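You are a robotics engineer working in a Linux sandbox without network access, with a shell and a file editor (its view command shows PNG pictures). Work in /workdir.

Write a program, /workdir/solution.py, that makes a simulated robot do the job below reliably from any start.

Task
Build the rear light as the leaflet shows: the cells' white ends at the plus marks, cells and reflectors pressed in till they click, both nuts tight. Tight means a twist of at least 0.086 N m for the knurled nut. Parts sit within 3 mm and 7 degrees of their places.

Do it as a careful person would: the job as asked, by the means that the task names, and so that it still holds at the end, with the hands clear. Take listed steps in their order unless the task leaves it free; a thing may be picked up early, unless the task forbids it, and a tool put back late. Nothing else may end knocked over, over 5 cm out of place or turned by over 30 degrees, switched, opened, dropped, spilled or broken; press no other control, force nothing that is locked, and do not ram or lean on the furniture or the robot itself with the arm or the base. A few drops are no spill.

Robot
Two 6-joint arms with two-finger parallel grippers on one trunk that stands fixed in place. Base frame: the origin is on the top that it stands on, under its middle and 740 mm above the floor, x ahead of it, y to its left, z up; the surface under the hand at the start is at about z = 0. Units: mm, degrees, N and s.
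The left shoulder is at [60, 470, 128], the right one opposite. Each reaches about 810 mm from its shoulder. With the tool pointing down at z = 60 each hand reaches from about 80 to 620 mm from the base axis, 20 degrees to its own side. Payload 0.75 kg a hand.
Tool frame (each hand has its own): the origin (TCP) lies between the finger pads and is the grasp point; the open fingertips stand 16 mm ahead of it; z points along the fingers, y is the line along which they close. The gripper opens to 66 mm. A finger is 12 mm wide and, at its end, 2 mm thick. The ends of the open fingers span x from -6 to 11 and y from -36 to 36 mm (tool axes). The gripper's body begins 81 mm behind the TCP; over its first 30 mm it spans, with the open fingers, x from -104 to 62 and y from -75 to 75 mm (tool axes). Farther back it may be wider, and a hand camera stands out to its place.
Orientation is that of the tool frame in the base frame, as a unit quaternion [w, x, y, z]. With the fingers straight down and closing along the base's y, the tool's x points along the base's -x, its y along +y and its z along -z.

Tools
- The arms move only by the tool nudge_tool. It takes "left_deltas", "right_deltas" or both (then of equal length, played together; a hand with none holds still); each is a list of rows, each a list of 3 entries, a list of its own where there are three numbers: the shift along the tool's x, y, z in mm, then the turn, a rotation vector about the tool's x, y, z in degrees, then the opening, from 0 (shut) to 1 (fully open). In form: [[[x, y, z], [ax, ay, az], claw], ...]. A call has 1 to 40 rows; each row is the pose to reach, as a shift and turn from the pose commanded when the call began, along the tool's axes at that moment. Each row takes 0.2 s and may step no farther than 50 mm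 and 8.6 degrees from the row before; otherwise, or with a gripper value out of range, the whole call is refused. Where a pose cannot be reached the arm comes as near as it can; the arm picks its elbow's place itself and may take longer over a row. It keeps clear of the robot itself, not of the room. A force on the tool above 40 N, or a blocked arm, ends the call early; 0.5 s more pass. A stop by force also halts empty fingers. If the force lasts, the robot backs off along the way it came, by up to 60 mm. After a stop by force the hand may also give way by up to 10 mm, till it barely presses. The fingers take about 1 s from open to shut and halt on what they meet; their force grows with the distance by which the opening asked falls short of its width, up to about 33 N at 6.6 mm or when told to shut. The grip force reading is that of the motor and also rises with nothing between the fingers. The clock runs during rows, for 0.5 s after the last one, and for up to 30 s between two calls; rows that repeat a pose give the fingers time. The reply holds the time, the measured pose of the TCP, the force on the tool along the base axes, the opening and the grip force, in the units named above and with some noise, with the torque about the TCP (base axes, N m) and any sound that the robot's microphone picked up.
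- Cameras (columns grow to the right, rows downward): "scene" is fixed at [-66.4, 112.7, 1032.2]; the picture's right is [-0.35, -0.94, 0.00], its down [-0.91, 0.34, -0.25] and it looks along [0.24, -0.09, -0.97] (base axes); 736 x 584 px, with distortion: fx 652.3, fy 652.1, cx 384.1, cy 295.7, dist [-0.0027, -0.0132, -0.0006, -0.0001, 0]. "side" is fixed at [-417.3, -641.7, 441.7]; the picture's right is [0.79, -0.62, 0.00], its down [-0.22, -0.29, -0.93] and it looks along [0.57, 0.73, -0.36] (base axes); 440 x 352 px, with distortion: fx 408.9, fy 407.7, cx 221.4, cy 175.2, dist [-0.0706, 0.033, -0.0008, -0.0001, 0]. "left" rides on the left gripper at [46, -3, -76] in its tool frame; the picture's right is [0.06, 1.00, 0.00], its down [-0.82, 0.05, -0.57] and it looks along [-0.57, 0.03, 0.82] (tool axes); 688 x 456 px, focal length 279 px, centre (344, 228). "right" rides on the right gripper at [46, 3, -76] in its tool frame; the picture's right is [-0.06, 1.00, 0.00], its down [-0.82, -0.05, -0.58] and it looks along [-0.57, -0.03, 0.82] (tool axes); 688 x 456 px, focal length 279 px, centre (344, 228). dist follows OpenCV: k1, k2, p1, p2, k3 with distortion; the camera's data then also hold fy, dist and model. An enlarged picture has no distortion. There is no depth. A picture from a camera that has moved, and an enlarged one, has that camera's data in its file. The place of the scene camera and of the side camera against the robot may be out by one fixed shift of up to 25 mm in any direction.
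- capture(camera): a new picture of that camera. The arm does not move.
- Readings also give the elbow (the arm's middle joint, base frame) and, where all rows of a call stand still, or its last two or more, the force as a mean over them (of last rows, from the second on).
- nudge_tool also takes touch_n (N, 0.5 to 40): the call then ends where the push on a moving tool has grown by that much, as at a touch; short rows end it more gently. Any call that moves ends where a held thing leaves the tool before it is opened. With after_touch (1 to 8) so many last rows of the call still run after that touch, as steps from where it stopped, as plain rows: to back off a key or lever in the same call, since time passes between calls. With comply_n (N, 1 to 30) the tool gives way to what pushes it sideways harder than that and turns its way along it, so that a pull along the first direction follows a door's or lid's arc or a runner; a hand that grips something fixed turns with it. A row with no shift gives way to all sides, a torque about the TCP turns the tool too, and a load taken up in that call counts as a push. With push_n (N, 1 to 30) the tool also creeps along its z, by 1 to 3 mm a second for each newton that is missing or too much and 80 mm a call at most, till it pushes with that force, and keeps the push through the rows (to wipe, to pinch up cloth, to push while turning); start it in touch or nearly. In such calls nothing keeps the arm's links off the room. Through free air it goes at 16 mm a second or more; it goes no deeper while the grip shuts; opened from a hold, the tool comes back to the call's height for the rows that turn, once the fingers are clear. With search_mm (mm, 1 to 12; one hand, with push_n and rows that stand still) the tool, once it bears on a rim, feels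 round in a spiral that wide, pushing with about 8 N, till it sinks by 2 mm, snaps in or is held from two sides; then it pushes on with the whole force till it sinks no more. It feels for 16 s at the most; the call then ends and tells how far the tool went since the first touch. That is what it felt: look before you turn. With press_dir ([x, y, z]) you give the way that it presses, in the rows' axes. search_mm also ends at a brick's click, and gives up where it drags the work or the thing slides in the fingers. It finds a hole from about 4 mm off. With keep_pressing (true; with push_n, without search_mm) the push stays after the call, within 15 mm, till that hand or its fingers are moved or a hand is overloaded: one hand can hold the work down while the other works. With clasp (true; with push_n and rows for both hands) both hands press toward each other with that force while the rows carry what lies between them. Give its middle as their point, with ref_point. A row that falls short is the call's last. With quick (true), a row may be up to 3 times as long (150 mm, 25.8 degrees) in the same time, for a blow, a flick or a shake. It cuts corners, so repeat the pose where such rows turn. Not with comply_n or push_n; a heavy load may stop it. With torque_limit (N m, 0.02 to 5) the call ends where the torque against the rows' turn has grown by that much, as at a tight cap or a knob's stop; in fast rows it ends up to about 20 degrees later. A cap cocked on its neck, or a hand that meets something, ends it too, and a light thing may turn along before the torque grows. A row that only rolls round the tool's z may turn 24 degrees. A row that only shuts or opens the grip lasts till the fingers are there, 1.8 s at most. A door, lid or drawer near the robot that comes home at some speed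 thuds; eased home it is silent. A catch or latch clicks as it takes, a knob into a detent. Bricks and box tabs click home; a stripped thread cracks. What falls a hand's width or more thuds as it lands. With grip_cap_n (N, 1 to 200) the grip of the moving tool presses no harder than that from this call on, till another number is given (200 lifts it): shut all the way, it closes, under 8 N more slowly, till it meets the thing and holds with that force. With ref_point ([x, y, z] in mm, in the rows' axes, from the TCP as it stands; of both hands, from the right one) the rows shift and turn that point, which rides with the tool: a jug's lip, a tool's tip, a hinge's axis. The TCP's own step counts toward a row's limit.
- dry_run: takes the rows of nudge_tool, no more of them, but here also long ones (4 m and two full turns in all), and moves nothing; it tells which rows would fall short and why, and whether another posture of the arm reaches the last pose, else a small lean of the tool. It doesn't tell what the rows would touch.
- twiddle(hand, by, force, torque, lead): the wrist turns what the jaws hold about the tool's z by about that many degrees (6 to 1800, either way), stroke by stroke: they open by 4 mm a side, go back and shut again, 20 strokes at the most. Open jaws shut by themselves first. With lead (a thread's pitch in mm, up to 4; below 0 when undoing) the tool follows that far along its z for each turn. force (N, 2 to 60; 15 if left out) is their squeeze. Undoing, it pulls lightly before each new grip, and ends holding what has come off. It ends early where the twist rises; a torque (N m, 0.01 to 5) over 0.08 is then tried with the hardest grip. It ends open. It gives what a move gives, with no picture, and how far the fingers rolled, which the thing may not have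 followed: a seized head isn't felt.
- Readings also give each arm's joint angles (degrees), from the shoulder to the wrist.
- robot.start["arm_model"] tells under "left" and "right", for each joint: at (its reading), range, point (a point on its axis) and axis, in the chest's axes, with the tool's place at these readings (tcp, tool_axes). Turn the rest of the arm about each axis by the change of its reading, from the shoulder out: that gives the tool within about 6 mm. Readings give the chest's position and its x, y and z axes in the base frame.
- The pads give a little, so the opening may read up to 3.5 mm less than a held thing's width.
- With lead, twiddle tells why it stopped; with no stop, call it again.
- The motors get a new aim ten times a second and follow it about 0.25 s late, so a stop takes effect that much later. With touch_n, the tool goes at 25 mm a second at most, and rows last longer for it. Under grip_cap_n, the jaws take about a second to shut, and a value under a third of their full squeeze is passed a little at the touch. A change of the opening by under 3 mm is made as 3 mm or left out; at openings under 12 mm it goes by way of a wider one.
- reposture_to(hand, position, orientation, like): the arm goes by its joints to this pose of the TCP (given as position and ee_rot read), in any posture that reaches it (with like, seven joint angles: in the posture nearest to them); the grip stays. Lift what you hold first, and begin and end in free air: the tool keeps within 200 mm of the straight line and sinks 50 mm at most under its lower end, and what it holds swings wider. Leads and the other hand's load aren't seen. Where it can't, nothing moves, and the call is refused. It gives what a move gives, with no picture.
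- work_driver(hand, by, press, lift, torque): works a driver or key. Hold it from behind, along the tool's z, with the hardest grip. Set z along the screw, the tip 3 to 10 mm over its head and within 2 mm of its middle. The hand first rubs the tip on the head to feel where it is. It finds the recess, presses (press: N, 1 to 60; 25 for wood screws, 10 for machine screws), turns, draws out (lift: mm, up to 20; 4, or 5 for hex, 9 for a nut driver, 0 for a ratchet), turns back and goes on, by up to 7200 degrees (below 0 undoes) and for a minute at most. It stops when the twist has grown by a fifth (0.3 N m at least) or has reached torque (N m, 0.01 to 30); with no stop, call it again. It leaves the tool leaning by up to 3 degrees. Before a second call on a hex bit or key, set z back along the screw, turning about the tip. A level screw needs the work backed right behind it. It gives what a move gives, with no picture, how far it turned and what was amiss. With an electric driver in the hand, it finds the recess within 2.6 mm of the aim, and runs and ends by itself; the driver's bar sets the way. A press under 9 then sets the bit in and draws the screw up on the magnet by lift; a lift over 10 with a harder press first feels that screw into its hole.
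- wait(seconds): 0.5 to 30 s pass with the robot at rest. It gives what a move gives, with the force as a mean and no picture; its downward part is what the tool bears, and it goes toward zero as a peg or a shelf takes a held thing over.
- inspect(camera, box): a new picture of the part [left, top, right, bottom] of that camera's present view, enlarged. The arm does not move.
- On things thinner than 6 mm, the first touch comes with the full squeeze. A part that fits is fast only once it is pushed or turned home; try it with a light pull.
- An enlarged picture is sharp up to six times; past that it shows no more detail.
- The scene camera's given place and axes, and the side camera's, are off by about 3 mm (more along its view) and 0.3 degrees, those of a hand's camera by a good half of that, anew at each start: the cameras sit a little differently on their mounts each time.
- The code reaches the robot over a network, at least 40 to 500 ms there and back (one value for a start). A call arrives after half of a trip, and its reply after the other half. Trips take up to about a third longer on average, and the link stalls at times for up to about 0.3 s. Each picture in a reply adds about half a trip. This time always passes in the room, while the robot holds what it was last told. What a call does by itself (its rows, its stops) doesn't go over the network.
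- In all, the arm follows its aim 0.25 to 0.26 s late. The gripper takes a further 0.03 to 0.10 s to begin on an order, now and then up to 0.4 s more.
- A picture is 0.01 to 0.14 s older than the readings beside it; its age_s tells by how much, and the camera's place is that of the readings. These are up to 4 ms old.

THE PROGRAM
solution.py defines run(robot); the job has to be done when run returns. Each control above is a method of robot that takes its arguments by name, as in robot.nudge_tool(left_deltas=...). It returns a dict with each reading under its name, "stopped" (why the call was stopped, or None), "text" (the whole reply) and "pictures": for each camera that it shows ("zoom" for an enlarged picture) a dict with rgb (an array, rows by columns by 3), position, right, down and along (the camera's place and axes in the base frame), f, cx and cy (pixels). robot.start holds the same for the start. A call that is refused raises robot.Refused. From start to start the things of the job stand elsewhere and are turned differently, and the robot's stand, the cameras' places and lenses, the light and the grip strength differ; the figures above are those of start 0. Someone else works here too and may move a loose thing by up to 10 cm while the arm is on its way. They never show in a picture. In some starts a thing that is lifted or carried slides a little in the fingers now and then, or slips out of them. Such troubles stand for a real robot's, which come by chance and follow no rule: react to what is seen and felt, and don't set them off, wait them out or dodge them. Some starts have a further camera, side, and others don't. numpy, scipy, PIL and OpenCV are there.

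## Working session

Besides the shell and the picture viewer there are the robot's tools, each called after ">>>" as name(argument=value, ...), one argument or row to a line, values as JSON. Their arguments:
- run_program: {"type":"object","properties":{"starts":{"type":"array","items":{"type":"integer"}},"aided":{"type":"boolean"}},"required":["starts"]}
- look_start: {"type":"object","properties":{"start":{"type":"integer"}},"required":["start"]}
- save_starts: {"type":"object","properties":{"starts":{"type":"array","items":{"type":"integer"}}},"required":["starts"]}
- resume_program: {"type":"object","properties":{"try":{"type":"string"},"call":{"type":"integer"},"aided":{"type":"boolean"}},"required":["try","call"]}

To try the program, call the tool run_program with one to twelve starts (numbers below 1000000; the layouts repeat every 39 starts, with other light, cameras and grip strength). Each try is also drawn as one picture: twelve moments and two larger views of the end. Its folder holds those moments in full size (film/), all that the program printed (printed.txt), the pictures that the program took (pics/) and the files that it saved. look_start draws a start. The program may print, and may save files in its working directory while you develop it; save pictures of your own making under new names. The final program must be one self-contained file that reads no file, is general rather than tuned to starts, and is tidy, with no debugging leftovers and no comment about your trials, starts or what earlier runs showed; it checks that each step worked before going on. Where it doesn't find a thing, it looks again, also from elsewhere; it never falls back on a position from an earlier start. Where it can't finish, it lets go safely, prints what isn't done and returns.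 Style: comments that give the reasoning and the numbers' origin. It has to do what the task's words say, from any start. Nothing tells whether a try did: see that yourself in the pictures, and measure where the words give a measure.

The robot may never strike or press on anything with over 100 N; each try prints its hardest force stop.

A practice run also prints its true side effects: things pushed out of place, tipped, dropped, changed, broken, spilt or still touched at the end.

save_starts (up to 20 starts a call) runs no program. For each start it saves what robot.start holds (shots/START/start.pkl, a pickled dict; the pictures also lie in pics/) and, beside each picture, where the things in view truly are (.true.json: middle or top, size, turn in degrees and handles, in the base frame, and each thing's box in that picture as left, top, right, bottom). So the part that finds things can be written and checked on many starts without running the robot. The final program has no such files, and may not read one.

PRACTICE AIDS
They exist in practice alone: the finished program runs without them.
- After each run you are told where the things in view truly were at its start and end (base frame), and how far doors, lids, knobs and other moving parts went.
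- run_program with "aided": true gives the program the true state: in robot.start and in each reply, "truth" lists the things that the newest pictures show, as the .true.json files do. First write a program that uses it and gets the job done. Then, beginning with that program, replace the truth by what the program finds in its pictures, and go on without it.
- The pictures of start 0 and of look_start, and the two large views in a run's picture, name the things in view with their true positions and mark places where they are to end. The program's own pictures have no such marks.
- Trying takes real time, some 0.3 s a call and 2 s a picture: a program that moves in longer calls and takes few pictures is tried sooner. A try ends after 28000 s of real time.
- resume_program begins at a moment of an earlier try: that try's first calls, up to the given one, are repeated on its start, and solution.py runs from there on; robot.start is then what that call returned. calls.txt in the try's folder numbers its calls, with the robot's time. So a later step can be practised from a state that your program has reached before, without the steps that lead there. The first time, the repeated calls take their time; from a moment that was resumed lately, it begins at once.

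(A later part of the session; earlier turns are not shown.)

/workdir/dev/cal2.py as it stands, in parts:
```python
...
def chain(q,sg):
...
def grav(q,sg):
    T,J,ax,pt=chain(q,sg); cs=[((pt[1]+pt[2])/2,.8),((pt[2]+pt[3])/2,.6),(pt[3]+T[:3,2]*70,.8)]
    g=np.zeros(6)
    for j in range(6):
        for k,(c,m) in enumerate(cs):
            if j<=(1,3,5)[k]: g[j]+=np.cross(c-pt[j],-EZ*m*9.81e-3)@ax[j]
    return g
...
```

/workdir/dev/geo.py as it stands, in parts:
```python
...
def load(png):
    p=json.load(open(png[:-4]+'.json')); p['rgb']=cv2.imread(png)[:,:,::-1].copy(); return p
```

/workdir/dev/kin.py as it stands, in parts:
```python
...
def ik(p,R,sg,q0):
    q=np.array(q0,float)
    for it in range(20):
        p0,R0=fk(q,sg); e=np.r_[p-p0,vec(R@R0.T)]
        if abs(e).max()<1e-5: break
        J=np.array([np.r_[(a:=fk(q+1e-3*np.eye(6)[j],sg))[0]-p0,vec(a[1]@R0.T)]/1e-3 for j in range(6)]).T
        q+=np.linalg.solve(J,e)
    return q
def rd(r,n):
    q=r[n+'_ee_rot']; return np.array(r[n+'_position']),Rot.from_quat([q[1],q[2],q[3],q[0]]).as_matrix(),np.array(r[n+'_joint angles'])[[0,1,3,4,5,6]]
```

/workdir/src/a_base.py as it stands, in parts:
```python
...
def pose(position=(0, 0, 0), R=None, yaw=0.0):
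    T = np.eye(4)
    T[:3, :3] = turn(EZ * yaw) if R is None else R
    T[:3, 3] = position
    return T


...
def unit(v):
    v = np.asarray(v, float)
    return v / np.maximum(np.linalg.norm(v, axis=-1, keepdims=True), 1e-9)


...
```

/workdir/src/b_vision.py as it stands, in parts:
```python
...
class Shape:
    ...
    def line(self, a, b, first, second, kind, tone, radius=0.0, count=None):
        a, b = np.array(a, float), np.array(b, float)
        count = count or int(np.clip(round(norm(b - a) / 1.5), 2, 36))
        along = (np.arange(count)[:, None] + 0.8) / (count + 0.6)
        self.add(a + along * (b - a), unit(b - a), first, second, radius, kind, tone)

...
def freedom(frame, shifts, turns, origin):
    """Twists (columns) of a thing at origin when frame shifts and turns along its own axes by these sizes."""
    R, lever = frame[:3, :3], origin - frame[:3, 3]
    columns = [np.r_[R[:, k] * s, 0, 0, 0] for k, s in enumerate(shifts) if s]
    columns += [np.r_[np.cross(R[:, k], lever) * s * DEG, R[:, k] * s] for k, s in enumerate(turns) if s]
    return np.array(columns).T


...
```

```bash
cd /workdir/dev; cat > cal3.py <<'E'
from cal2 import *
def skew(v): return np.array([[0,-v[2],v[1]],[v[2],0,-v[0]],[-v[1],v[0],0]])
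for run in ('007_start5','007_start12','007_start29'):
    out=pickle.load(open(f'cal_{run}.pkl','rb')); H=pose((315 if run=='007_start12' else 265,-35,0))
    for n,sg in(('left',1),('right',-1)):
        O=[o for o in out if o['n']==n and o['share']>.7]
        rows=[];es=[];W=[];Q=[];SD=[]
        for o in O:
            q=kin.ik(o['read'][:3,3],o['read'][:3,:3],sg,np.array(o['r'][n+'_joint angles'])[[0,1,3,4,5,6]]); T,J,ax,pt=chain(q,sg); g=grav(q,sg)
            Hf=freedom(H,(1,1,1),(1,1,1),T[:3,3]); Tf=freedom(T,(1,1,1),(1,1,0),T[:3,3])
            R=(o['true']@o['M'])[:3,:3]; G=np.eye(6); G[:3,3:]=-skew(T[:3,3]-H[:3,3])*DEG; G=G@np.kron(np.eye(2),R)
            C=G@o['cov']@G.T*1.0+np.diag([.15,.15,.15,.03,.03,.03])**2
            lk=np.c_[np.r_[unit(pt[2]-pt[1]),0,0,0],np.r_[unit(pt[3]-pt[2]),0,0,0]]
            rows.append(np.c_[J,J[:,1]*g[1],J[:,2]*g[2],J[:,4]*g[4],J[:,3]*g[3],Hf,Tf,lk]); es.append(gap(o['true'],o['read'])); Q.append(q); W.append(np.linalg.inv(np.linalg.cholesky(C))); SD.append(np.sqrt(np.diag(C)))
        A=np.array(rows);e=np.array(es); W=np.array(W); SD=np.array(SD); good=SD[:,3:5].max(1)<np.percentile(SD[:,3:5].max(1),50); o=1e-4
        for name,pr in (('off',[3]*6+[o]*4+[8,8,3,o,o,o]+[o]*7),('off+g',[3]*6+[1]*4+[8,8,3,o,o,o]+[o]*7),('+base',[3]*6+[1]*4+[8,8,3,.5,.5,o]+[o]*7),('+tool',[3]*6+[1]*4+[8,8,3,.5,.5,o]+[1,1,1,.3,.3,o,o]),('+link',[3]*6+[1]*4+[8,8,3,.5,.5,o]+[1,1,1,.3,.3,2,2])):
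            pr=np.array(pr); B=(W@A).reshape(-1,A.shape[2]); b=(W@e[:,:,None]).ravel(); x=np.linalg.solve(B.T@B+np.diag(1/pr**2),B.T@b); r=e-A@x
            print(run[4:],n[0],name,' '.join(f'{v:.2f}' for v in x if abs(v)>1e-3),'| chi',(b-B@x).std().round(2),r[good].std(0))
        print('   sd',np.median(SD[good],0))
E
python3 cal3.py
```

```text
start5 l off -0.29 0.33 -0.43 0.84 1.57 0.28 8.91 5.50 -2.34 | chi 1.09 [0.23 0.19 0.47 0.14 0.2  0.04]
start5 l off+g -0.25 -0.28 -0.09 0.82 1.69 0.32 0.05 -0.05 0.42 0.34 9.69 4.56 -4.07 | chi 1.05 [0.29 0.17 0.48 0.13 0.21 0.04]
start5 l +base -0.23 1.04 -0.27 0.80 1.62 0.35 0.02 -0.04 0.45 0.66 10.25 3.64 5.36 -0.80 -0.53 | chi 0.94 [0.24 0.16 0.48 0.13 0.17 0.04]
start5 l +tool -0.21 0.69 -0.49 0.74 1.68 0.37 0.00 0.00 0.13 -0.07 9.39 4.66 0.31 -0.40 -0.22 -0.08 0.01 -0.27 0.03 -0.18 | chi 0.63 [0.2  0.16 0.46 0.1  0.11 0.04]
start5 l +link -0.22 0.64 -0.48 0.75 1.68 0.37 0.01 0.01 0.15 -0.04 9.40 4.64 0.56 -0.42 -0.23 -0.09 0.01 -0.22 0.04 -0.17 -0.10 0.24 | chi 0.63 [0.2  0.16 0.46 0.1  0.11 0.04]
   sd [0.4  0.3  0.4  0.16 0.21 0.08]
start5 r off -1.20 -0.22 0.13 3.07 2.04 2.14 11.80 4.33 -2.07 | chi 1.02 [0.2  0.21 0.26 0.1  0.08 0.04]
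start5 r off+g -1.13 -0.84 0.67 3.04 2.16 2.22 0.05 -0.11 0.51 0.86 12.75 5.31 -3.74 | chi 0.93 [0.19 0.19 0.27 0.09 0.08 0.03]
start5 r +base -1.11 -0.33 0.54 2.98 2.14 2.25 0.04 -0.09 0.53 1.12 12.79 5.86 -0.26 0.37 -0.11 | chi 0.91 [0.19 0.2  0.26 0.09 0.07 0.03]
start5 r +tool -1.07 -0.26 0.18 2.93 2.01 2.30 0.01 0.13 0.28 11.98 4.33 -1.85 0.07 0.18 -0.12 0.16 0.29 0.01 -0.16 | chi 0.66 [0.17 0.2  0.23 0.07 0.06 0.03]
start5 r +link -1.08 -0.50 0.16 2.95 1.95 2.28 0.02 0.08 0.07 0.27 12.30 4.92 -1.46 0.07 0.17 -0.08 0.17 0.17 0.01 -0.15 -0.80 0.47 | chi 0.63 [0.17 0.2  0.22 0.06 0.06 0.03]
   sd [0.29 0.26 0.21 0.1  0.15 0.06]
start12 l off -0.66 0.06 -0.08 2.10 -2.24 2.13 -2.29 7.80 -1.22 | chi 1.04 [0.48 0.27 0.51 0.11 0.1  0.06]
start12 l off+g -0.66 -0.30 -0.34 2.10 -2.11 2.12 0.02 0.10 -0.32 1.37 -1.90 7.23 -2.84 | chi 0.95 [0.42 0.25 0.49 0.11 0.11 0.06]
start12 l +base -0.69 0.09 -0.47 2.15 -2.14 2.09 0.01 0.12 -0.38 1.38 -1.76 7.06 -0.10 -0.20 -0.23 | chi 0.94 [0.39 0.24 0.49 0.11 0.1  0.07]
start12 l +tool -0.56 0.36 -0.41 2.06 -2.14 2.21 0.00 0.09 -0.22 0.26 -1.33 7.35 0.92 -0.37 -0.23 -0.34 0.03 -0.33 0.05 -0.08 | chi 0.71 [0.29 0.22 0.5  0.1  0.11 0.06]
start12 l +link -0.57 0.61 -0.51 2.06 -2.15 2.22 -0.02 0.08 -0.29 0.22 -1.49 7.53 0.99 -0.40 -0.24 -0.34 0.02 -0.39 0.04 -0.08 0.55 -0.54 | chi 0.7 [0.29 0.22 0.47 0.1  0.11 0.05]
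   sd [0.51 0.37 0.62 0.16 0.23 0.1 ]
start12 r off -0.92 -0.25 -0.21 2.34 1.73 1.07 8.99 3.95 -3.17 | chi 1.34 [0.26 0.15 0.38 0.15 0.21 0.04]
start12 r off+g -0.86 -0.86 -0.37 2.32 1.80 1.13 0.04 0.13 0.31 0.60 9.95 4.99 -4.76 | chi 1.26 [0.34 0.15 0.37 0.13 0.21 0.04]
start12 r +base -0.81 0.38 -0.46 2.21 1.80 1.18 0.02 0.10 0.40 0.98 10.22 6.07 3.76 0.89 -0.24 | chi 1.17 [0.24 0.15 0.3  0.13 0.16 0.04]
start12 r +tool -0.68 0.15 -0.64 2.26 1.58 1.29 -0.01 0.17 -0.35 -0.61 10.41 3.58 -1.43 0.21 0.04 0.08 0.06 -1.13 -0.17 -0.22 | chi 0.81 [0.18 0.16 0.35 0.09 0.08 0.04]
start12 r +link -0.69 0.11 -0.71 2.26 1.58 1.29 -0.01 0.21 -0.37 -0.59 10.37 3.48 -1.02 0.25 0.01 0.05 0.06 -1.07 -0.17 -0.21 0.02 0.39 | chi 0.81 [0.18 0.16 0.36 0.09 0.08 0.04]
   sd [0.43 0.36 0.32 0.14 0.23 0.1 ]
start29 l off -0.84 -0.09 -0.39 3.01 -1.43 -0.73 -0.51 9.42 -2.17 | chi 1.09 [0.42 0.29 0.82 0.24 0.22 0.07]
start29 l off+g -0.78 -0.77 0.23 2.98 -1.25 -0.67 0.05 -0.14 0.22 0.45 0.31 8.32 -4.17 | chi 1.03 [0.49 0.23 0.81 0.21 0.23 0.07]
start29 l +base -0.72 0.60 -0.14 2.84 -1.32 -0.59 0.03 -0.07 0.10 0.56 0.70 6.83 6.49 -1.01 -0.28 | chi 0.92 [0.42 0.29 0.71 0.2  0.17 0.05]
start29 l +tool -0.74 0.33 -0.20 2.83 -1.29 -0.60 0.01 -0.05 -0.15 0.17 0.05 7.51 1.90 -0.70 -0.05 -0.06 0.03 -0.73 -0.03 -0.11 | chi 0.79 [0.43 0.32 0.65 0.16 0.15 0.05]
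start29 l +link -0.74 0.58 -0.49 2.84 -1.24 -0.59 -0.00 -0.22 0.21 -0.15 8.00 2.31 -0.78 -0.10 -0.07 0.03 -0.67 -0.03 -0.12 0.69 -0.00 | chi 0.78 [0.41 0.32 0.67 0.16 0.15 0.05]
   sd [0.48 0.39 0.44 0.17 0.22 0.1 ]
start29 r off 1.29 0.36 0.09 -4.73 0.85 -2.60 9.16 8.94 -0.40 | chi 1.15 [0.15 0.17 0.55 0.16 0.07 0.03]
start29 r off+g 1.34 -0.26 0.45 -4.75 1.01 -2.55 0.05 -0.07 -0.10 0.26 9.98 9.96 -2.32 | chi 1.11 [0.15 0.16 0.5  0.14 0.08 0.03]
start29 r +base 1.29 -0.16 0.44 -4.63 0.98 -2.61 0.03 -0.07 -0.16 0.09 10.29 9.61 -2.18 -0.08 -0.26 | chi 1.02 [0.18 0.15 0.54 0.14 0.08 0.04]
start29 r +tool 1.39 -0.29 0.19 -4.70 0.98 -2.49 -0.01 -0.01 -0.18 0.52 9.60 8.18 -6.02 -0.44 0.14 -0.16 0.08 -0.08 0.06 -0.23 | chi 0.64 [0.12 0.14 0.41 0.09 0.05 0.04]
start29 r +link 1.39 -0.35 0.12 -4.70 0.97 -2.50 0.00 0.04 -0.23 0.51 9.60 8.21 -5.62 -0.40 0.11 -0.17 0.07 -0.09 0.05 -0.22 -0.07 0.37 | chi 0.64 [0.13 0.14 0.41 0.08 0.05 0.04]
   sd [0.28 0.23 0.2  0.1  0.16 0.07]
```

```bash
cd /workdir/dev; cat > fr1.py <<'E'
from cal2 import *
def joints(r,n,sg):
    p,R,q=kin.rd(r,n); T,J,_,_=chain(q,sg); e=gap(pose(p,R),T); w=1/np.array([.07,.07,.07,.04,.04,.04])
    A=np.vstack([J*w[:,None],np.eye(6)/.04]); return q+np.linalg.lstsq(A,np.r_[e*w,np.zeros(6)],rcond=None)[0]
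def series(run,n,sg):
    L=[e for e in pickle.load(open(f'../runs/{run}/log.pkl','rb')) if e[0]=='move' and e[1]==n]
    Q=np.array([joints(e[4],n,sg) for e in L]); C=np.array([kin.ik(e[2],e[3],sg,q) for e,q in zip(L,Q)]); G=np.array([grav(q,sg) for q in Q]); return Q,C,G,L
if __name__=='__main__':
  img=np.full((1200,1500,3),255,np.uint8)
  for k,(run,n,sg) in enumerate((('007_start5','left',1),('007_start5','right',-1),('007_start12','left',1),('007_start29','right',-1))):
    Q,C,G,L=series(run,n,sg)
    for j in range(6):
        ox,oy=j*250+125,k*300+150; cv2.line(img,(ox-120,oy),(ox+120,oy),(200,200,200)); cv2.line(img,(ox,oy-140),(ox,oy+140),(200,200,200))
        for t in(-2,-1,1,2): cv2.line(img,(ox-120,oy-t*50),(ox+120,oy-t*50),(235,235,235))
        c0=C[-92,j]
        P=np.c_[ox+(C[-91:-1,j]-c0)*35,oy-(Q[-91:-1,j]-C[-91:-1,j])*50].astype(int)
        for i in range(len(P)-1): cv2.line(img,tuple(P[i]),tuple(P[i+1]),(0,0,220) if P[i+1,0]>P[i,0] else (220,0,0),1,cv2.LINE_AA); cv2.circle(img,tuple(P[i]),2,(0,0,0),-1)
    if k==0:
        for i in range(1,36): print(C[i].round(),(C[i]-C[i-1]).round(),Q[i]-C[i],G[i][[1,2,4]])
  cv2.imwrite('a.png',img)
E
python3 fr1.py
```

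```text
[ 61.  -8. 121.   1.  60.  15.] [ 24.   7.   9.   1. -24. -23.] [-0.13  0.1  -0.07 -0.18  0.65  0.4 ] [3.38 3.05 0.06]
[ 61.  30.  59.  -1.  93. -49.] [ -0.  38. -62.  -2.  33. -64.] [-0.06  0.25  0.88 -0.13 -0.05  0.17] [ 6.78  3.21 -0.03]
[ 41.  12.  88.   5.  84. -49.] [-20. -17.  29.   6. -10.   1.] [-0.    1.62  0.16 -0.17  0.07 -0.32] [ 5.42  3.11 -0.05]
[ 42.  12.  89.   3.  86. -50.] [ 1. -0.  1. -2.  3. -1.] [ 0.04  1.63 -0.03 -0.06 -0.12  0.18] [ 5.37  3.09 -0.08]
[  58.   39.   46.    3.   89. -131.] [ 15.  27. -42.   0.   3. -81.] [ 0.14  0.05  1.36 -0.14 -0.25  0.35] [7.45 3.27 0.04]
[ 58.  -3. 111.  -3.  74. -49.] [  1. -42.  65.  -6. -15.  82.] [-0.09  1.23  0.11  0.05  0.26 -0.21] [ 3.92  3.01 -0.04]
[ 61.  27.  57.  -2.  95. -64.] [  2.  30. -54.   2.  21. -15.] [-0.2   0.56  0.59 -0.1   0.04  0.27] [ 6.62  3.22 -0.01]
[ 60.  27.  56.  -1.  98. -67.] [-1. -0. -1.  1.  2. -2.] [ 0.1   0.97  0.82 -0.25 -0.24  0.23] [ 6.61  3.2  -0.02]
[64.  2. 94. -0. 84.  3.] [  4. -24.  38.   1. -14.  70.] [-0.25  1.65  0.12  0.06  0.12 -0.31] [ 4.61  3.19 -0.02]
[ 49.  14.  93.   1.  72. -77.] [-15.  12.  -1.   2. -12. -80.] [-0.04  0.35  0.7  -0.07 -0.04  0.15] [ 5.45  3.07 -0.  ]
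[ 63.  22.  71.  -6.  87. -56.] [ 14.   8. -22.  -7.  15.  21.] [-0.13  0.25  1.12  0.37 -0.49 -0.5 ] [ 6.21  3.22 -0.01]
[ 64.  23.  70.  -6.  87. -54.] [ 1.  1. -1. -0. -0.  2.] [-0.17  0.58  0.44 -0.04  0.03 -0.15] [ 6.32  3.22 -0.01]
[61. 36. 44.  5. 97. 76.] [ -3.  13. -26.  11.  10. 130.] [ 0.01  0.48  0.6   0.02  0.01 -0.25] [7.24 3.22 0.02]
[ 48.  15.  92.  -1.  78. -55.] [ -13.  -21.   48.   -6.  -19. -132.] [0.03 1.65 0.1  0.05 0.13 0.26] [ 5.54  2.99 -0.07]
[68. 39. 46. -2. 97.  3.] [ 20.  24. -46.  -2.  19.  58.] [-0.07  0.16  1.62  0.18 -0.81 -0.38] [ 7.37  3.2  -0.03]
[68. 41. 44. -3. 99.  3.] [-1.  2. -2. -1.  2. -0.] [-0.1   0.13  1.46  0.29 -0.6  -0.06] [ 7.48  3.18 -0.05]
[ 55.  33.  63.   5.  90. -47.] [-12.  -9.  18.   8.  -9. -49.] [-0.03  2.31 -0.2  -0.08  0.37  0.21] [ 7.04  3.14 -0.07]
[ 74.  48.  26.   1. 108.  81.] [ 18.  15. -36.  -4.  17. 128.] [ 0.11  1.36 -1.05 -0.12  0.87 -0.24] [ 7.79  3.09 -0.02]
[ 57.  23.  66.  -1.  91. -36.] [ -17.  -24.   39.   -2.  -17. -117.] [ 0.14  1.69  0.47 -0.11 -0.18  0.17] [ 6.43  3.22 -0.01]
[ 59.  23.  66.  -2.  91. -34.] [ 2. -0.  1. -1.  0.  2.] [-0.02  1.72  0.44  0.09 -0.29 -0.42] [ 6.42  3.21 -0.02]
[ 73. -12. 126.  -3.  69.  31.] [ 15. -35.  60.  -1. -21.  65.] [-0.34  1.27 -0.39  0.04  0.17 -0.56] [ 2.95  2.9  -0.04]
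[ 62. -14. 111.  -5.  77.   6.] [-11.  -2. -15.  -1.   8. -24.] [ 0.59  1.    1.17 -0.06 -0.29  0.83] [3.11 3.23 0.03]
[ 58.  19.  76.  -3.  82. -47.] [ -4.  33. -35.   1.   5. -54.] [ 0.18  0.3   1.04 -0.03 -0.08  0.16] [5.99 3.23 0.01]
[ 57.  19.  76.  -5.  82. -47.] [-1.  0.  0. -2.  0.  1.] [ 0.08  0.42  0.61  0.17 -0.05 -0.18] [6.   3.23 0.01]
[ 46.  11.  91.  -1.  77. -33.] [-12.  -8.  15.   4.  -5.  14.] [-0.06  1.61  0.09 -0.04  0.2  -0.33] [ 5.32  3.14 -0.01]
[ 60.  38.  40.   7.  98. -10.] [ 15.  28. -50.   8.  21.  23.] [ 0.05  0.18  1.38 -0.19 -0.33 -0.2 ] [7.34 3.21 0.02]
[  61.   37.   51.   -1.   92. -108.] [  1.  -1.  11.  -9.  -6. -98.] [-0.12  1.72 -0.69  0.2   0.64  0.45] [ 7.36  3.22 -0.02]
[  58.   38.   51.   -2.   93. -108.] [-3.  1. -0. -0.  1.  0.] [-0.15  0.61  0.2   0.02 -0.21 -0.14] [ 7.36  3.21 -0.02]
[ 55.  35.  54.   5.  95. -76.] [-3. -4.  3.  7.  2. 32.] [ 0.12  2.39 -0.34 -0.39 -0.12 -0.42] [ 7.22  3.18 -0.06]
[ 51.  24.  74.   2.  85. -86.] [ -4. -11.  20.  -4. -10. -10.] [ 0.09  2.16  0.07 -0.16  0.03  0.34] [ 6.44  3.14 -0.05]
[ 60.  29.  56.  -0.  94. -48.] [  9.   5. -18.  -2.   9.  38.] [-0.11  0.3   1.04  0.01 -0.38 -0.55] [6.76 3.23 0.  ]
[ 58.  31.  56.  -0.  96. -47.] [-2.  2.  0. -0.  2.  1.] [-0.21  0.87 -0.08  0.17  0.19 -0.16] [ 6.9   3.2  -0.04]
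[70. 28. 69. -0. 88.  3.] [13. -3. 14. -0. -8. 50.] [-0.02  1.77  0.4   0.06  0.07 -0.18] [ 6.65  3.13 -0.07]
[74. 33. 51. -7. 98. 41.] [  4.   5. -18.  -7.  10.  38.] [-0.14  0.09  1.42  0.16 -0.58 -0.4 ] [ 6.97  3.2  -0.03]
[63. 22. 79.  0. 79. 63.] [-11. -11.  28.   7. -18.  22.] [-0.02  1.95 -0.05 -0.21  0.33 -0.41] [ 6.22  3.14 -0.02]
```

View /workdir/dev/a.png

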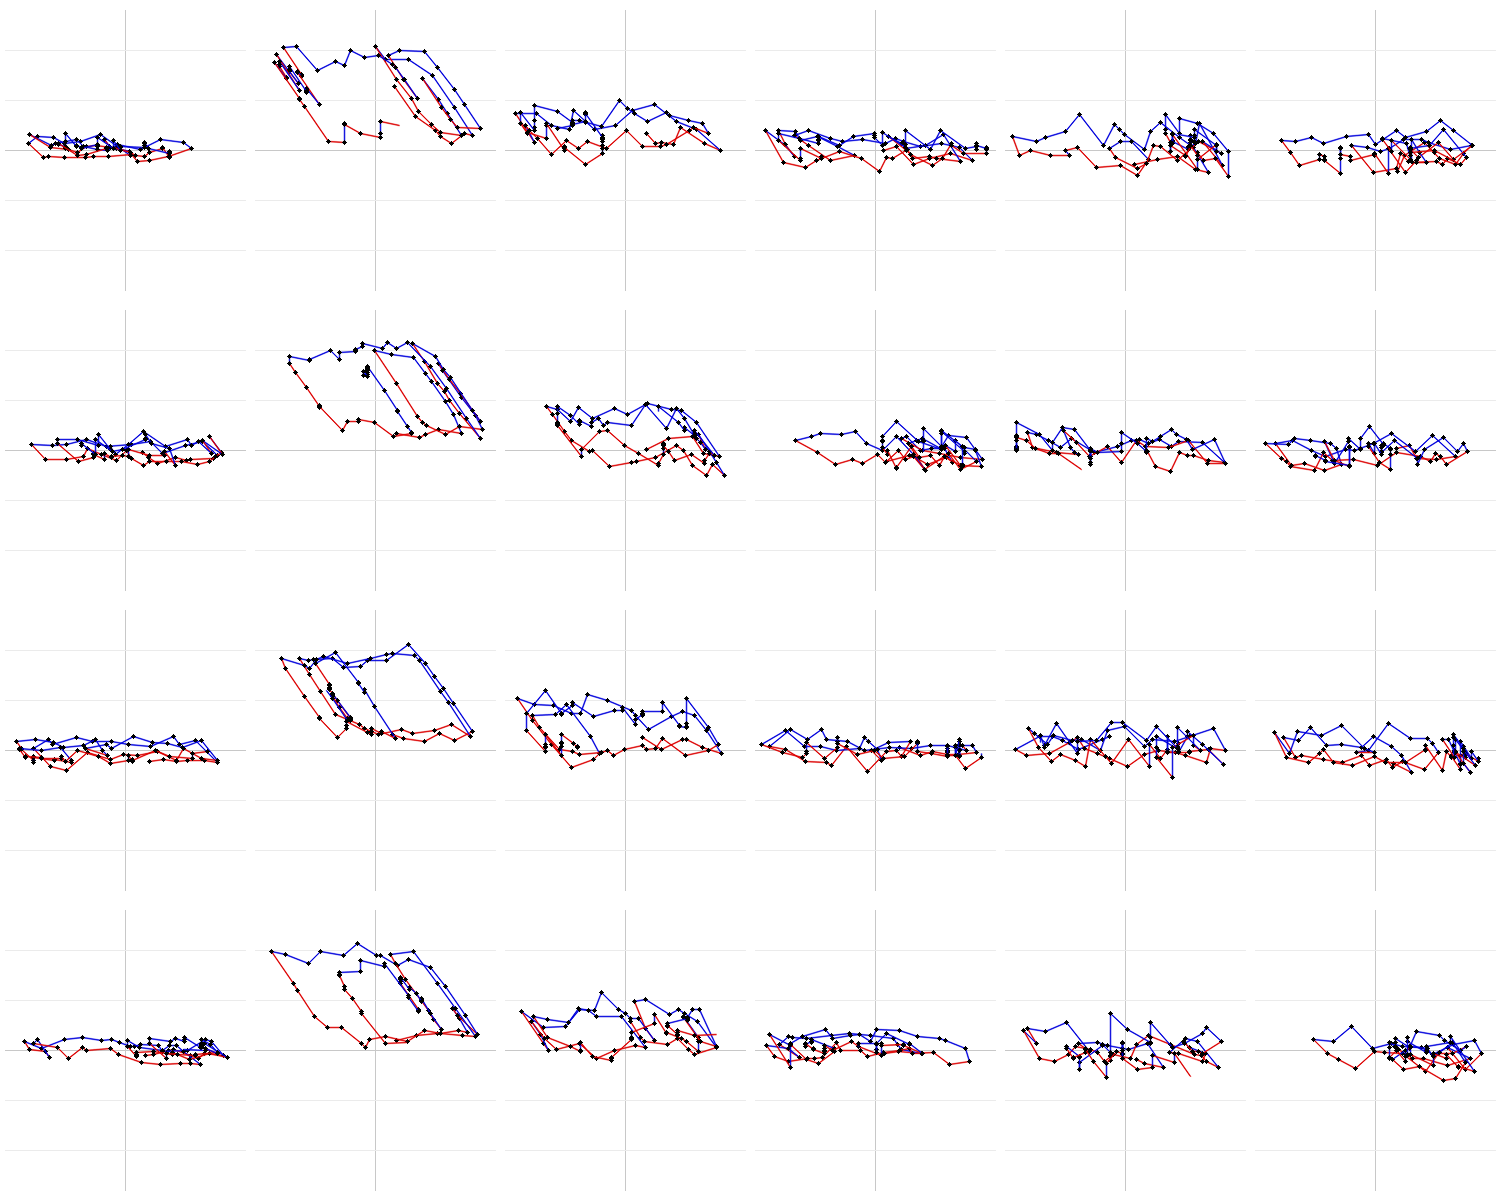

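```bash
cd /workdir/dev; cat > fr2.py <<'E'
from fr1 import *
for run in ('007_start5','007_start29'):
    out=pickle.load(open(f'cal_{run}.pkl','rb'))
    G=[]
    for o in out:
        p,R,q=kin.rd(o['r'],o['n']); G.append(gap(o['read'],pose(p,R)))
    G=np.array(G); print(G[:30].std(0),G[36:49].std(0),abs(G).max(0))
Q,C,G,L=series('007_start5','left',1)
for i in range(len(Q)-40,len(Q)-1): print(C[i]-C[i-1],Q[i]-Q[i-1],Q[i]-C[i],np.array(L[i][4]['left_position'])-L[i][2])
E
python3 fr2.py
```

```text
[0.19 0.21 0.18 0.05 0.06 0.05] [0.13 0.2  0.2  0.04 0.06 0.05] [0.83 1.27 0.78 0.13 0.16 0.2 ]
[0.31 0.35 0.96 0.12 0.08 0.11] [0.2  0.21 0.51 0.09 0.08 0.08] [0.98 1.53 4.87 0.41 0.18 0.29]
[-0.    0.64 -0.42  0.26 -0.    0.48] [-0.01  0.01 -0.05  0.56 -0.21  0.22] [-0.06  0.91  0.76  0.12  0.13 -0.47] [ -1.31   2.88 -11.45]
[-0.59 -0.37  0.   -0.    0.    0.  ] [-0.51 -0.05 -0.22 -0.03  0.19  0.3 ] [ 0.02  1.23  0.53  0.1   0.31 -0.17] [ -1.69   2.24 -12.96]
[-0.12  0.   -0.    0.36  0.7   0.  ] [ 0.02 -0.02 -0.01  0.18 -0.01  0.21] [ 0.16  1.22  0.53 -0.08 -0.39  0.04] [ -1.05  -0.18 -12.68]
[-0.    0.    0.21  0.   -0.   -0.  ] [-0.03 -0.01  0.01  0.01  0.35 -0.01] [ 0.13  1.21  0.33 -0.07 -0.04  0.03] [ -1.07   0.26 -11.54]
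[ 0.    0.   -0.    0.64  0.17  0.  ] [-0.05 -0.03  0.02  0.64  0.   -0.12] [ 0.08  1.18  0.35 -0.06 -0.21 -0.09] [ -0.55   0.02 -11.42]
[-0.    0.    0.54  0.    0.35 -0.  ] [ 0.    0.02  0.43  0.07  0.39 -0.  ] [ 0.09  1.21  0.24  0.01 -0.18 -0.09] [ -0.61  -0.42 -10.91]
[ 0.   -0.    0.   -0.    0.37  0.28] [-0.03 -0.05  0.25  0.03  0.01  0.25] [ 0.06  1.16  0.48  0.04 -0.53 -0.12] [ -0.43  -0.47 -11.78]
[-0.69 -0.    0.    0.   -0.   -0.  ] [-0.67  0.    0.04 -0.02  0.51 -0.09] [ 0.07  1.16  0.52  0.02 -0.02 -0.21] [ -1.38   1.16 -11.98]
[-0.    0.    0.52 -0.28 -0.41  0.67] [-0.03  0.01 -0.01 -0.21 -0.06  0.8 ] [ 0.04  1.17 -0.01  0.09  0.33 -0.08] [-0.95  0.31 -9.34]
[ 0.   -0.49  0.   -0.   -0.47  0.  ] [-0.06 -0.    0.03  0.03 -0.25 -0.03] [-0.01  1.66  0.02  0.12  0.54 -0.12] [ -0.88   1.03 -13.43]
[-0.2   0.   -0.   -0.   -0.52  0.  ] [-0.01 -0.05  0.04 -0.12 -0.42  0.05] [ 0.18  1.62  0.06  0.    0.63 -0.07] [ -2.2    0.99 -13.4 ]
[-0.    0.    0.    0.   -0.    0.42] [-0.16 -0.02 -0.    0.08 -0.31  0.03] [ 0.03  1.59  0.06  0.08  0.33 -0.46] [ -0.8    0.49 -13.2 ]
[-0.46  0.   -0.   -0.32 -0.41  0.  ] [-0.24 -0.02 -0.01 -0.37 -0.01  0.5 ] [0.24 1.58 0.06 0.03 0.72 0.04] [ -2.86   0.97 -13.12]
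[-0.    0.26 -0.   -0.7  -0.    0.49] [-0.15  0.01 -0.01 -0.34 -0.31  0.  ] [ 0.09  1.32  0.04  0.39  0.41 -0.45] [ -2.34   0.06 -10.9 ]
[-0.    0.   -0.   -0.3   0.    0.29] [-0.    0.02 -0.   -0.68  0.    0.53] [ 0.08  1.34  0.04  0.01  0.41 -0.21] [ -1.16   0.67 -11.07]
[ 0.   -0.3   0.   -0.69  0.    0.  ] [-0.02 -0.05  0.01 -0.32 -0.09 -0.04] [ 0.07  1.59  0.05  0.38  0.33 -0.25] [ -1.99  -0.19 -13.11]
[ 0.   -0.32  0.6  -0.    0.14  0.29] [ 0.02 -0.01  0.27 -0.28 -0.05  0.29] [ 0.08  1.9  -0.28  0.1   0.14 -0.25] [ -0.24  -1.74 -13.86]
[-0.    0.65  0.49  0.   -0.   -0.  ] [ 0.03 -0.05  0.7  -0.04 -0.18  0.01] [ 0.11  1.2  -0.07  0.06 -0.03 -0.24] [-0.62 -1.17 -9.22]
[ 0.   -0.57  0.   -0.    0.   -0.19] [-0.   -0.    0.11 -0.    0.13 -0.  ] [ 0.11  1.76  0.03  0.06  0.09 -0.05] [ -0.91  -0.59 -14.26]
[-0.    0.   -0.   -0.67  0.44 -0.23] [-0.   -0.05  0.05 -0.37  0.24  0.03] [ 0.11  1.71  0.08  0.35 -0.11  0.21] [ -1.62  -1.42 -14.09]
[-0.45 -0.    0.    0.   -0.   -0.  ] [-0.52  0.    0.14 -0.27 -0.02 -0.44] [ 0.04  1.72  0.22  0.08 -0.13 -0.23] [ -0.49  -0.31 -14.79]
[-0.    0.    0.   -0.23  0.16 -0.13] [ 0.02 -0.01  0.06 -0.06  0.36  0.23] [0.06 1.7  0.29 0.25 0.08 0.14] [ -1.64   0.23 -15.08]
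[-0.16  0.   -0.   -0.   -0.   -0.69] [-0.13  0.01 -0.12  0.04  0.21 -0.59] [0.09 1.71 0.17 0.29 0.29 0.23] [ -2.04   0.13 -14.48]
[-0.  0. -0.  0. -0. -0.] [-0.02 -0.04  0.04  0.04 -0.07 -0.01] [0.07 1.67 0.21 0.33 0.22 0.22] [ -2.04   0.13 -14.38]
[-0.    0.21 -0.   -0.59 -0.    0.24] [-0.01 -0.02  0.04 -0.64 -0.07 -0.01] [ 0.06  1.45  0.25  0.28  0.14 -0.04] [ -1.86   0.35 -12.85]
[-0.31  0.   -0.   -0.4   0.   -0.  ] [-0.05 -0.01  0.01 -0.58  0.05  0.24] [0.33 1.43 0.26 0.1  0.19 0.2 ] [ -3.23  -0.21 -12.76]
[-0.   -0.35 -0.5  -0.61 -0.    0.55] [-0.16 -0.04 -0.02 -0.43 -0.1   0.17] [ 0.16  1.74  0.74  0.28  0.09 -0.18] [ -3.31   1.34 -17.77]
[ 0.    0.7  -0.   -0.    0.18  0.  ] [-0.11 -0.01 -0.03 -0.09 -0.02  0.23] [ 0.06  1.04  0.71  0.18 -0.11  0.04] [ -2.07   1.49 -11.98]
[ 0.  0. -0.  0.  0.  0.] [-0.02 -0.04  0.04  0.02 -0.07 -0.01] [ 0.04  1.    0.75  0.2  -0.18  0.03] [ -1.97   1.49 -11.88]
[ 0.    0.16 -0.   -0.    0.56  0.  ] [ 0.    0.01 -0.2  -0.08  0.85  0.  ] [0.04 0.86 0.55 0.12 0.11 0.04] [-1.87  1.83 -9.71]
[-0.    0.67  0.   -0.53 -0.    0.  ] [-0.   -0.02  0.01 -0.42 -0.02 -0.03] [0.04 0.16 0.57 0.23 0.09 0.01] [-2.28  1.89 -4.2 ]
[ 0.    0.47 -0.   -0.62  0.    0.  ] [ 0.02  0.46  0.   -0.53 -0.12  0.  ] [ 0.06  0.15  0.57  0.32 -0.03  0.01] [-2.53  1.29 -4.13]
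[-0.19 -0.   -0.36 -0.   -0.    0.  ] [-0.14  0.37 -0.42 -0.14  0.12 -0.11] [ 0.12  0.52  0.51  0.18  0.09 -0.1 ] [-2.51  1.33 -6.76]
[ 0.   -0.    0.    0.64 -0.63  0.  ] [ 0.02 -0.01  0.02  0.25 -0.29  0.05] [ 0.14  0.51  0.53 -0.21  0.42 -0.05] [-2.11  3.02 -6.77]
[ 0.55  0.45 -0.    0.    0.    0.68] [ 0.31  0.28 -0.04  0.04 -0.14  0.73] [-0.1   0.34  0.49 -0.18  0.28 -0.  ] [-0.22  3.41 -5.16]
[ 0.26  0.59 -0.   -0.    0.    0.  ] [ 0.27  0.5   0.04  0.21 -0.11 -0.04] [-0.09  0.25  0.52  0.04  0.17 -0.05] [-0.87  2.92 -4.66]
[ 0.58 -0.    0.    0.6  -0.    0.  ] [ 0.71  0.08 -0.03  0.4  -0.    0.03] [ 0.03  0.33  0.49 -0.16  0.17 -0.01] [-1.05  2.62 -5.1 ]
[ 0.   -0.   -0.44 -0.   -0.    0.  ] [ 0.02  0.25 -0.51  0.03  0.08  0.  ] [ 0.05  0.58  0.42 -0.13  0.26 -0.01] [-1.23  2.41 -6.77]
[ 0.    0.53 -0.    0.   -0.47  0.61] [ 0.01  0.45 -0.03  0.05 -0.41  0.38] [ 0.07  0.5   0.39 -0.08  0.31 -0.24] [-1.52  2.32 -6.02]
```

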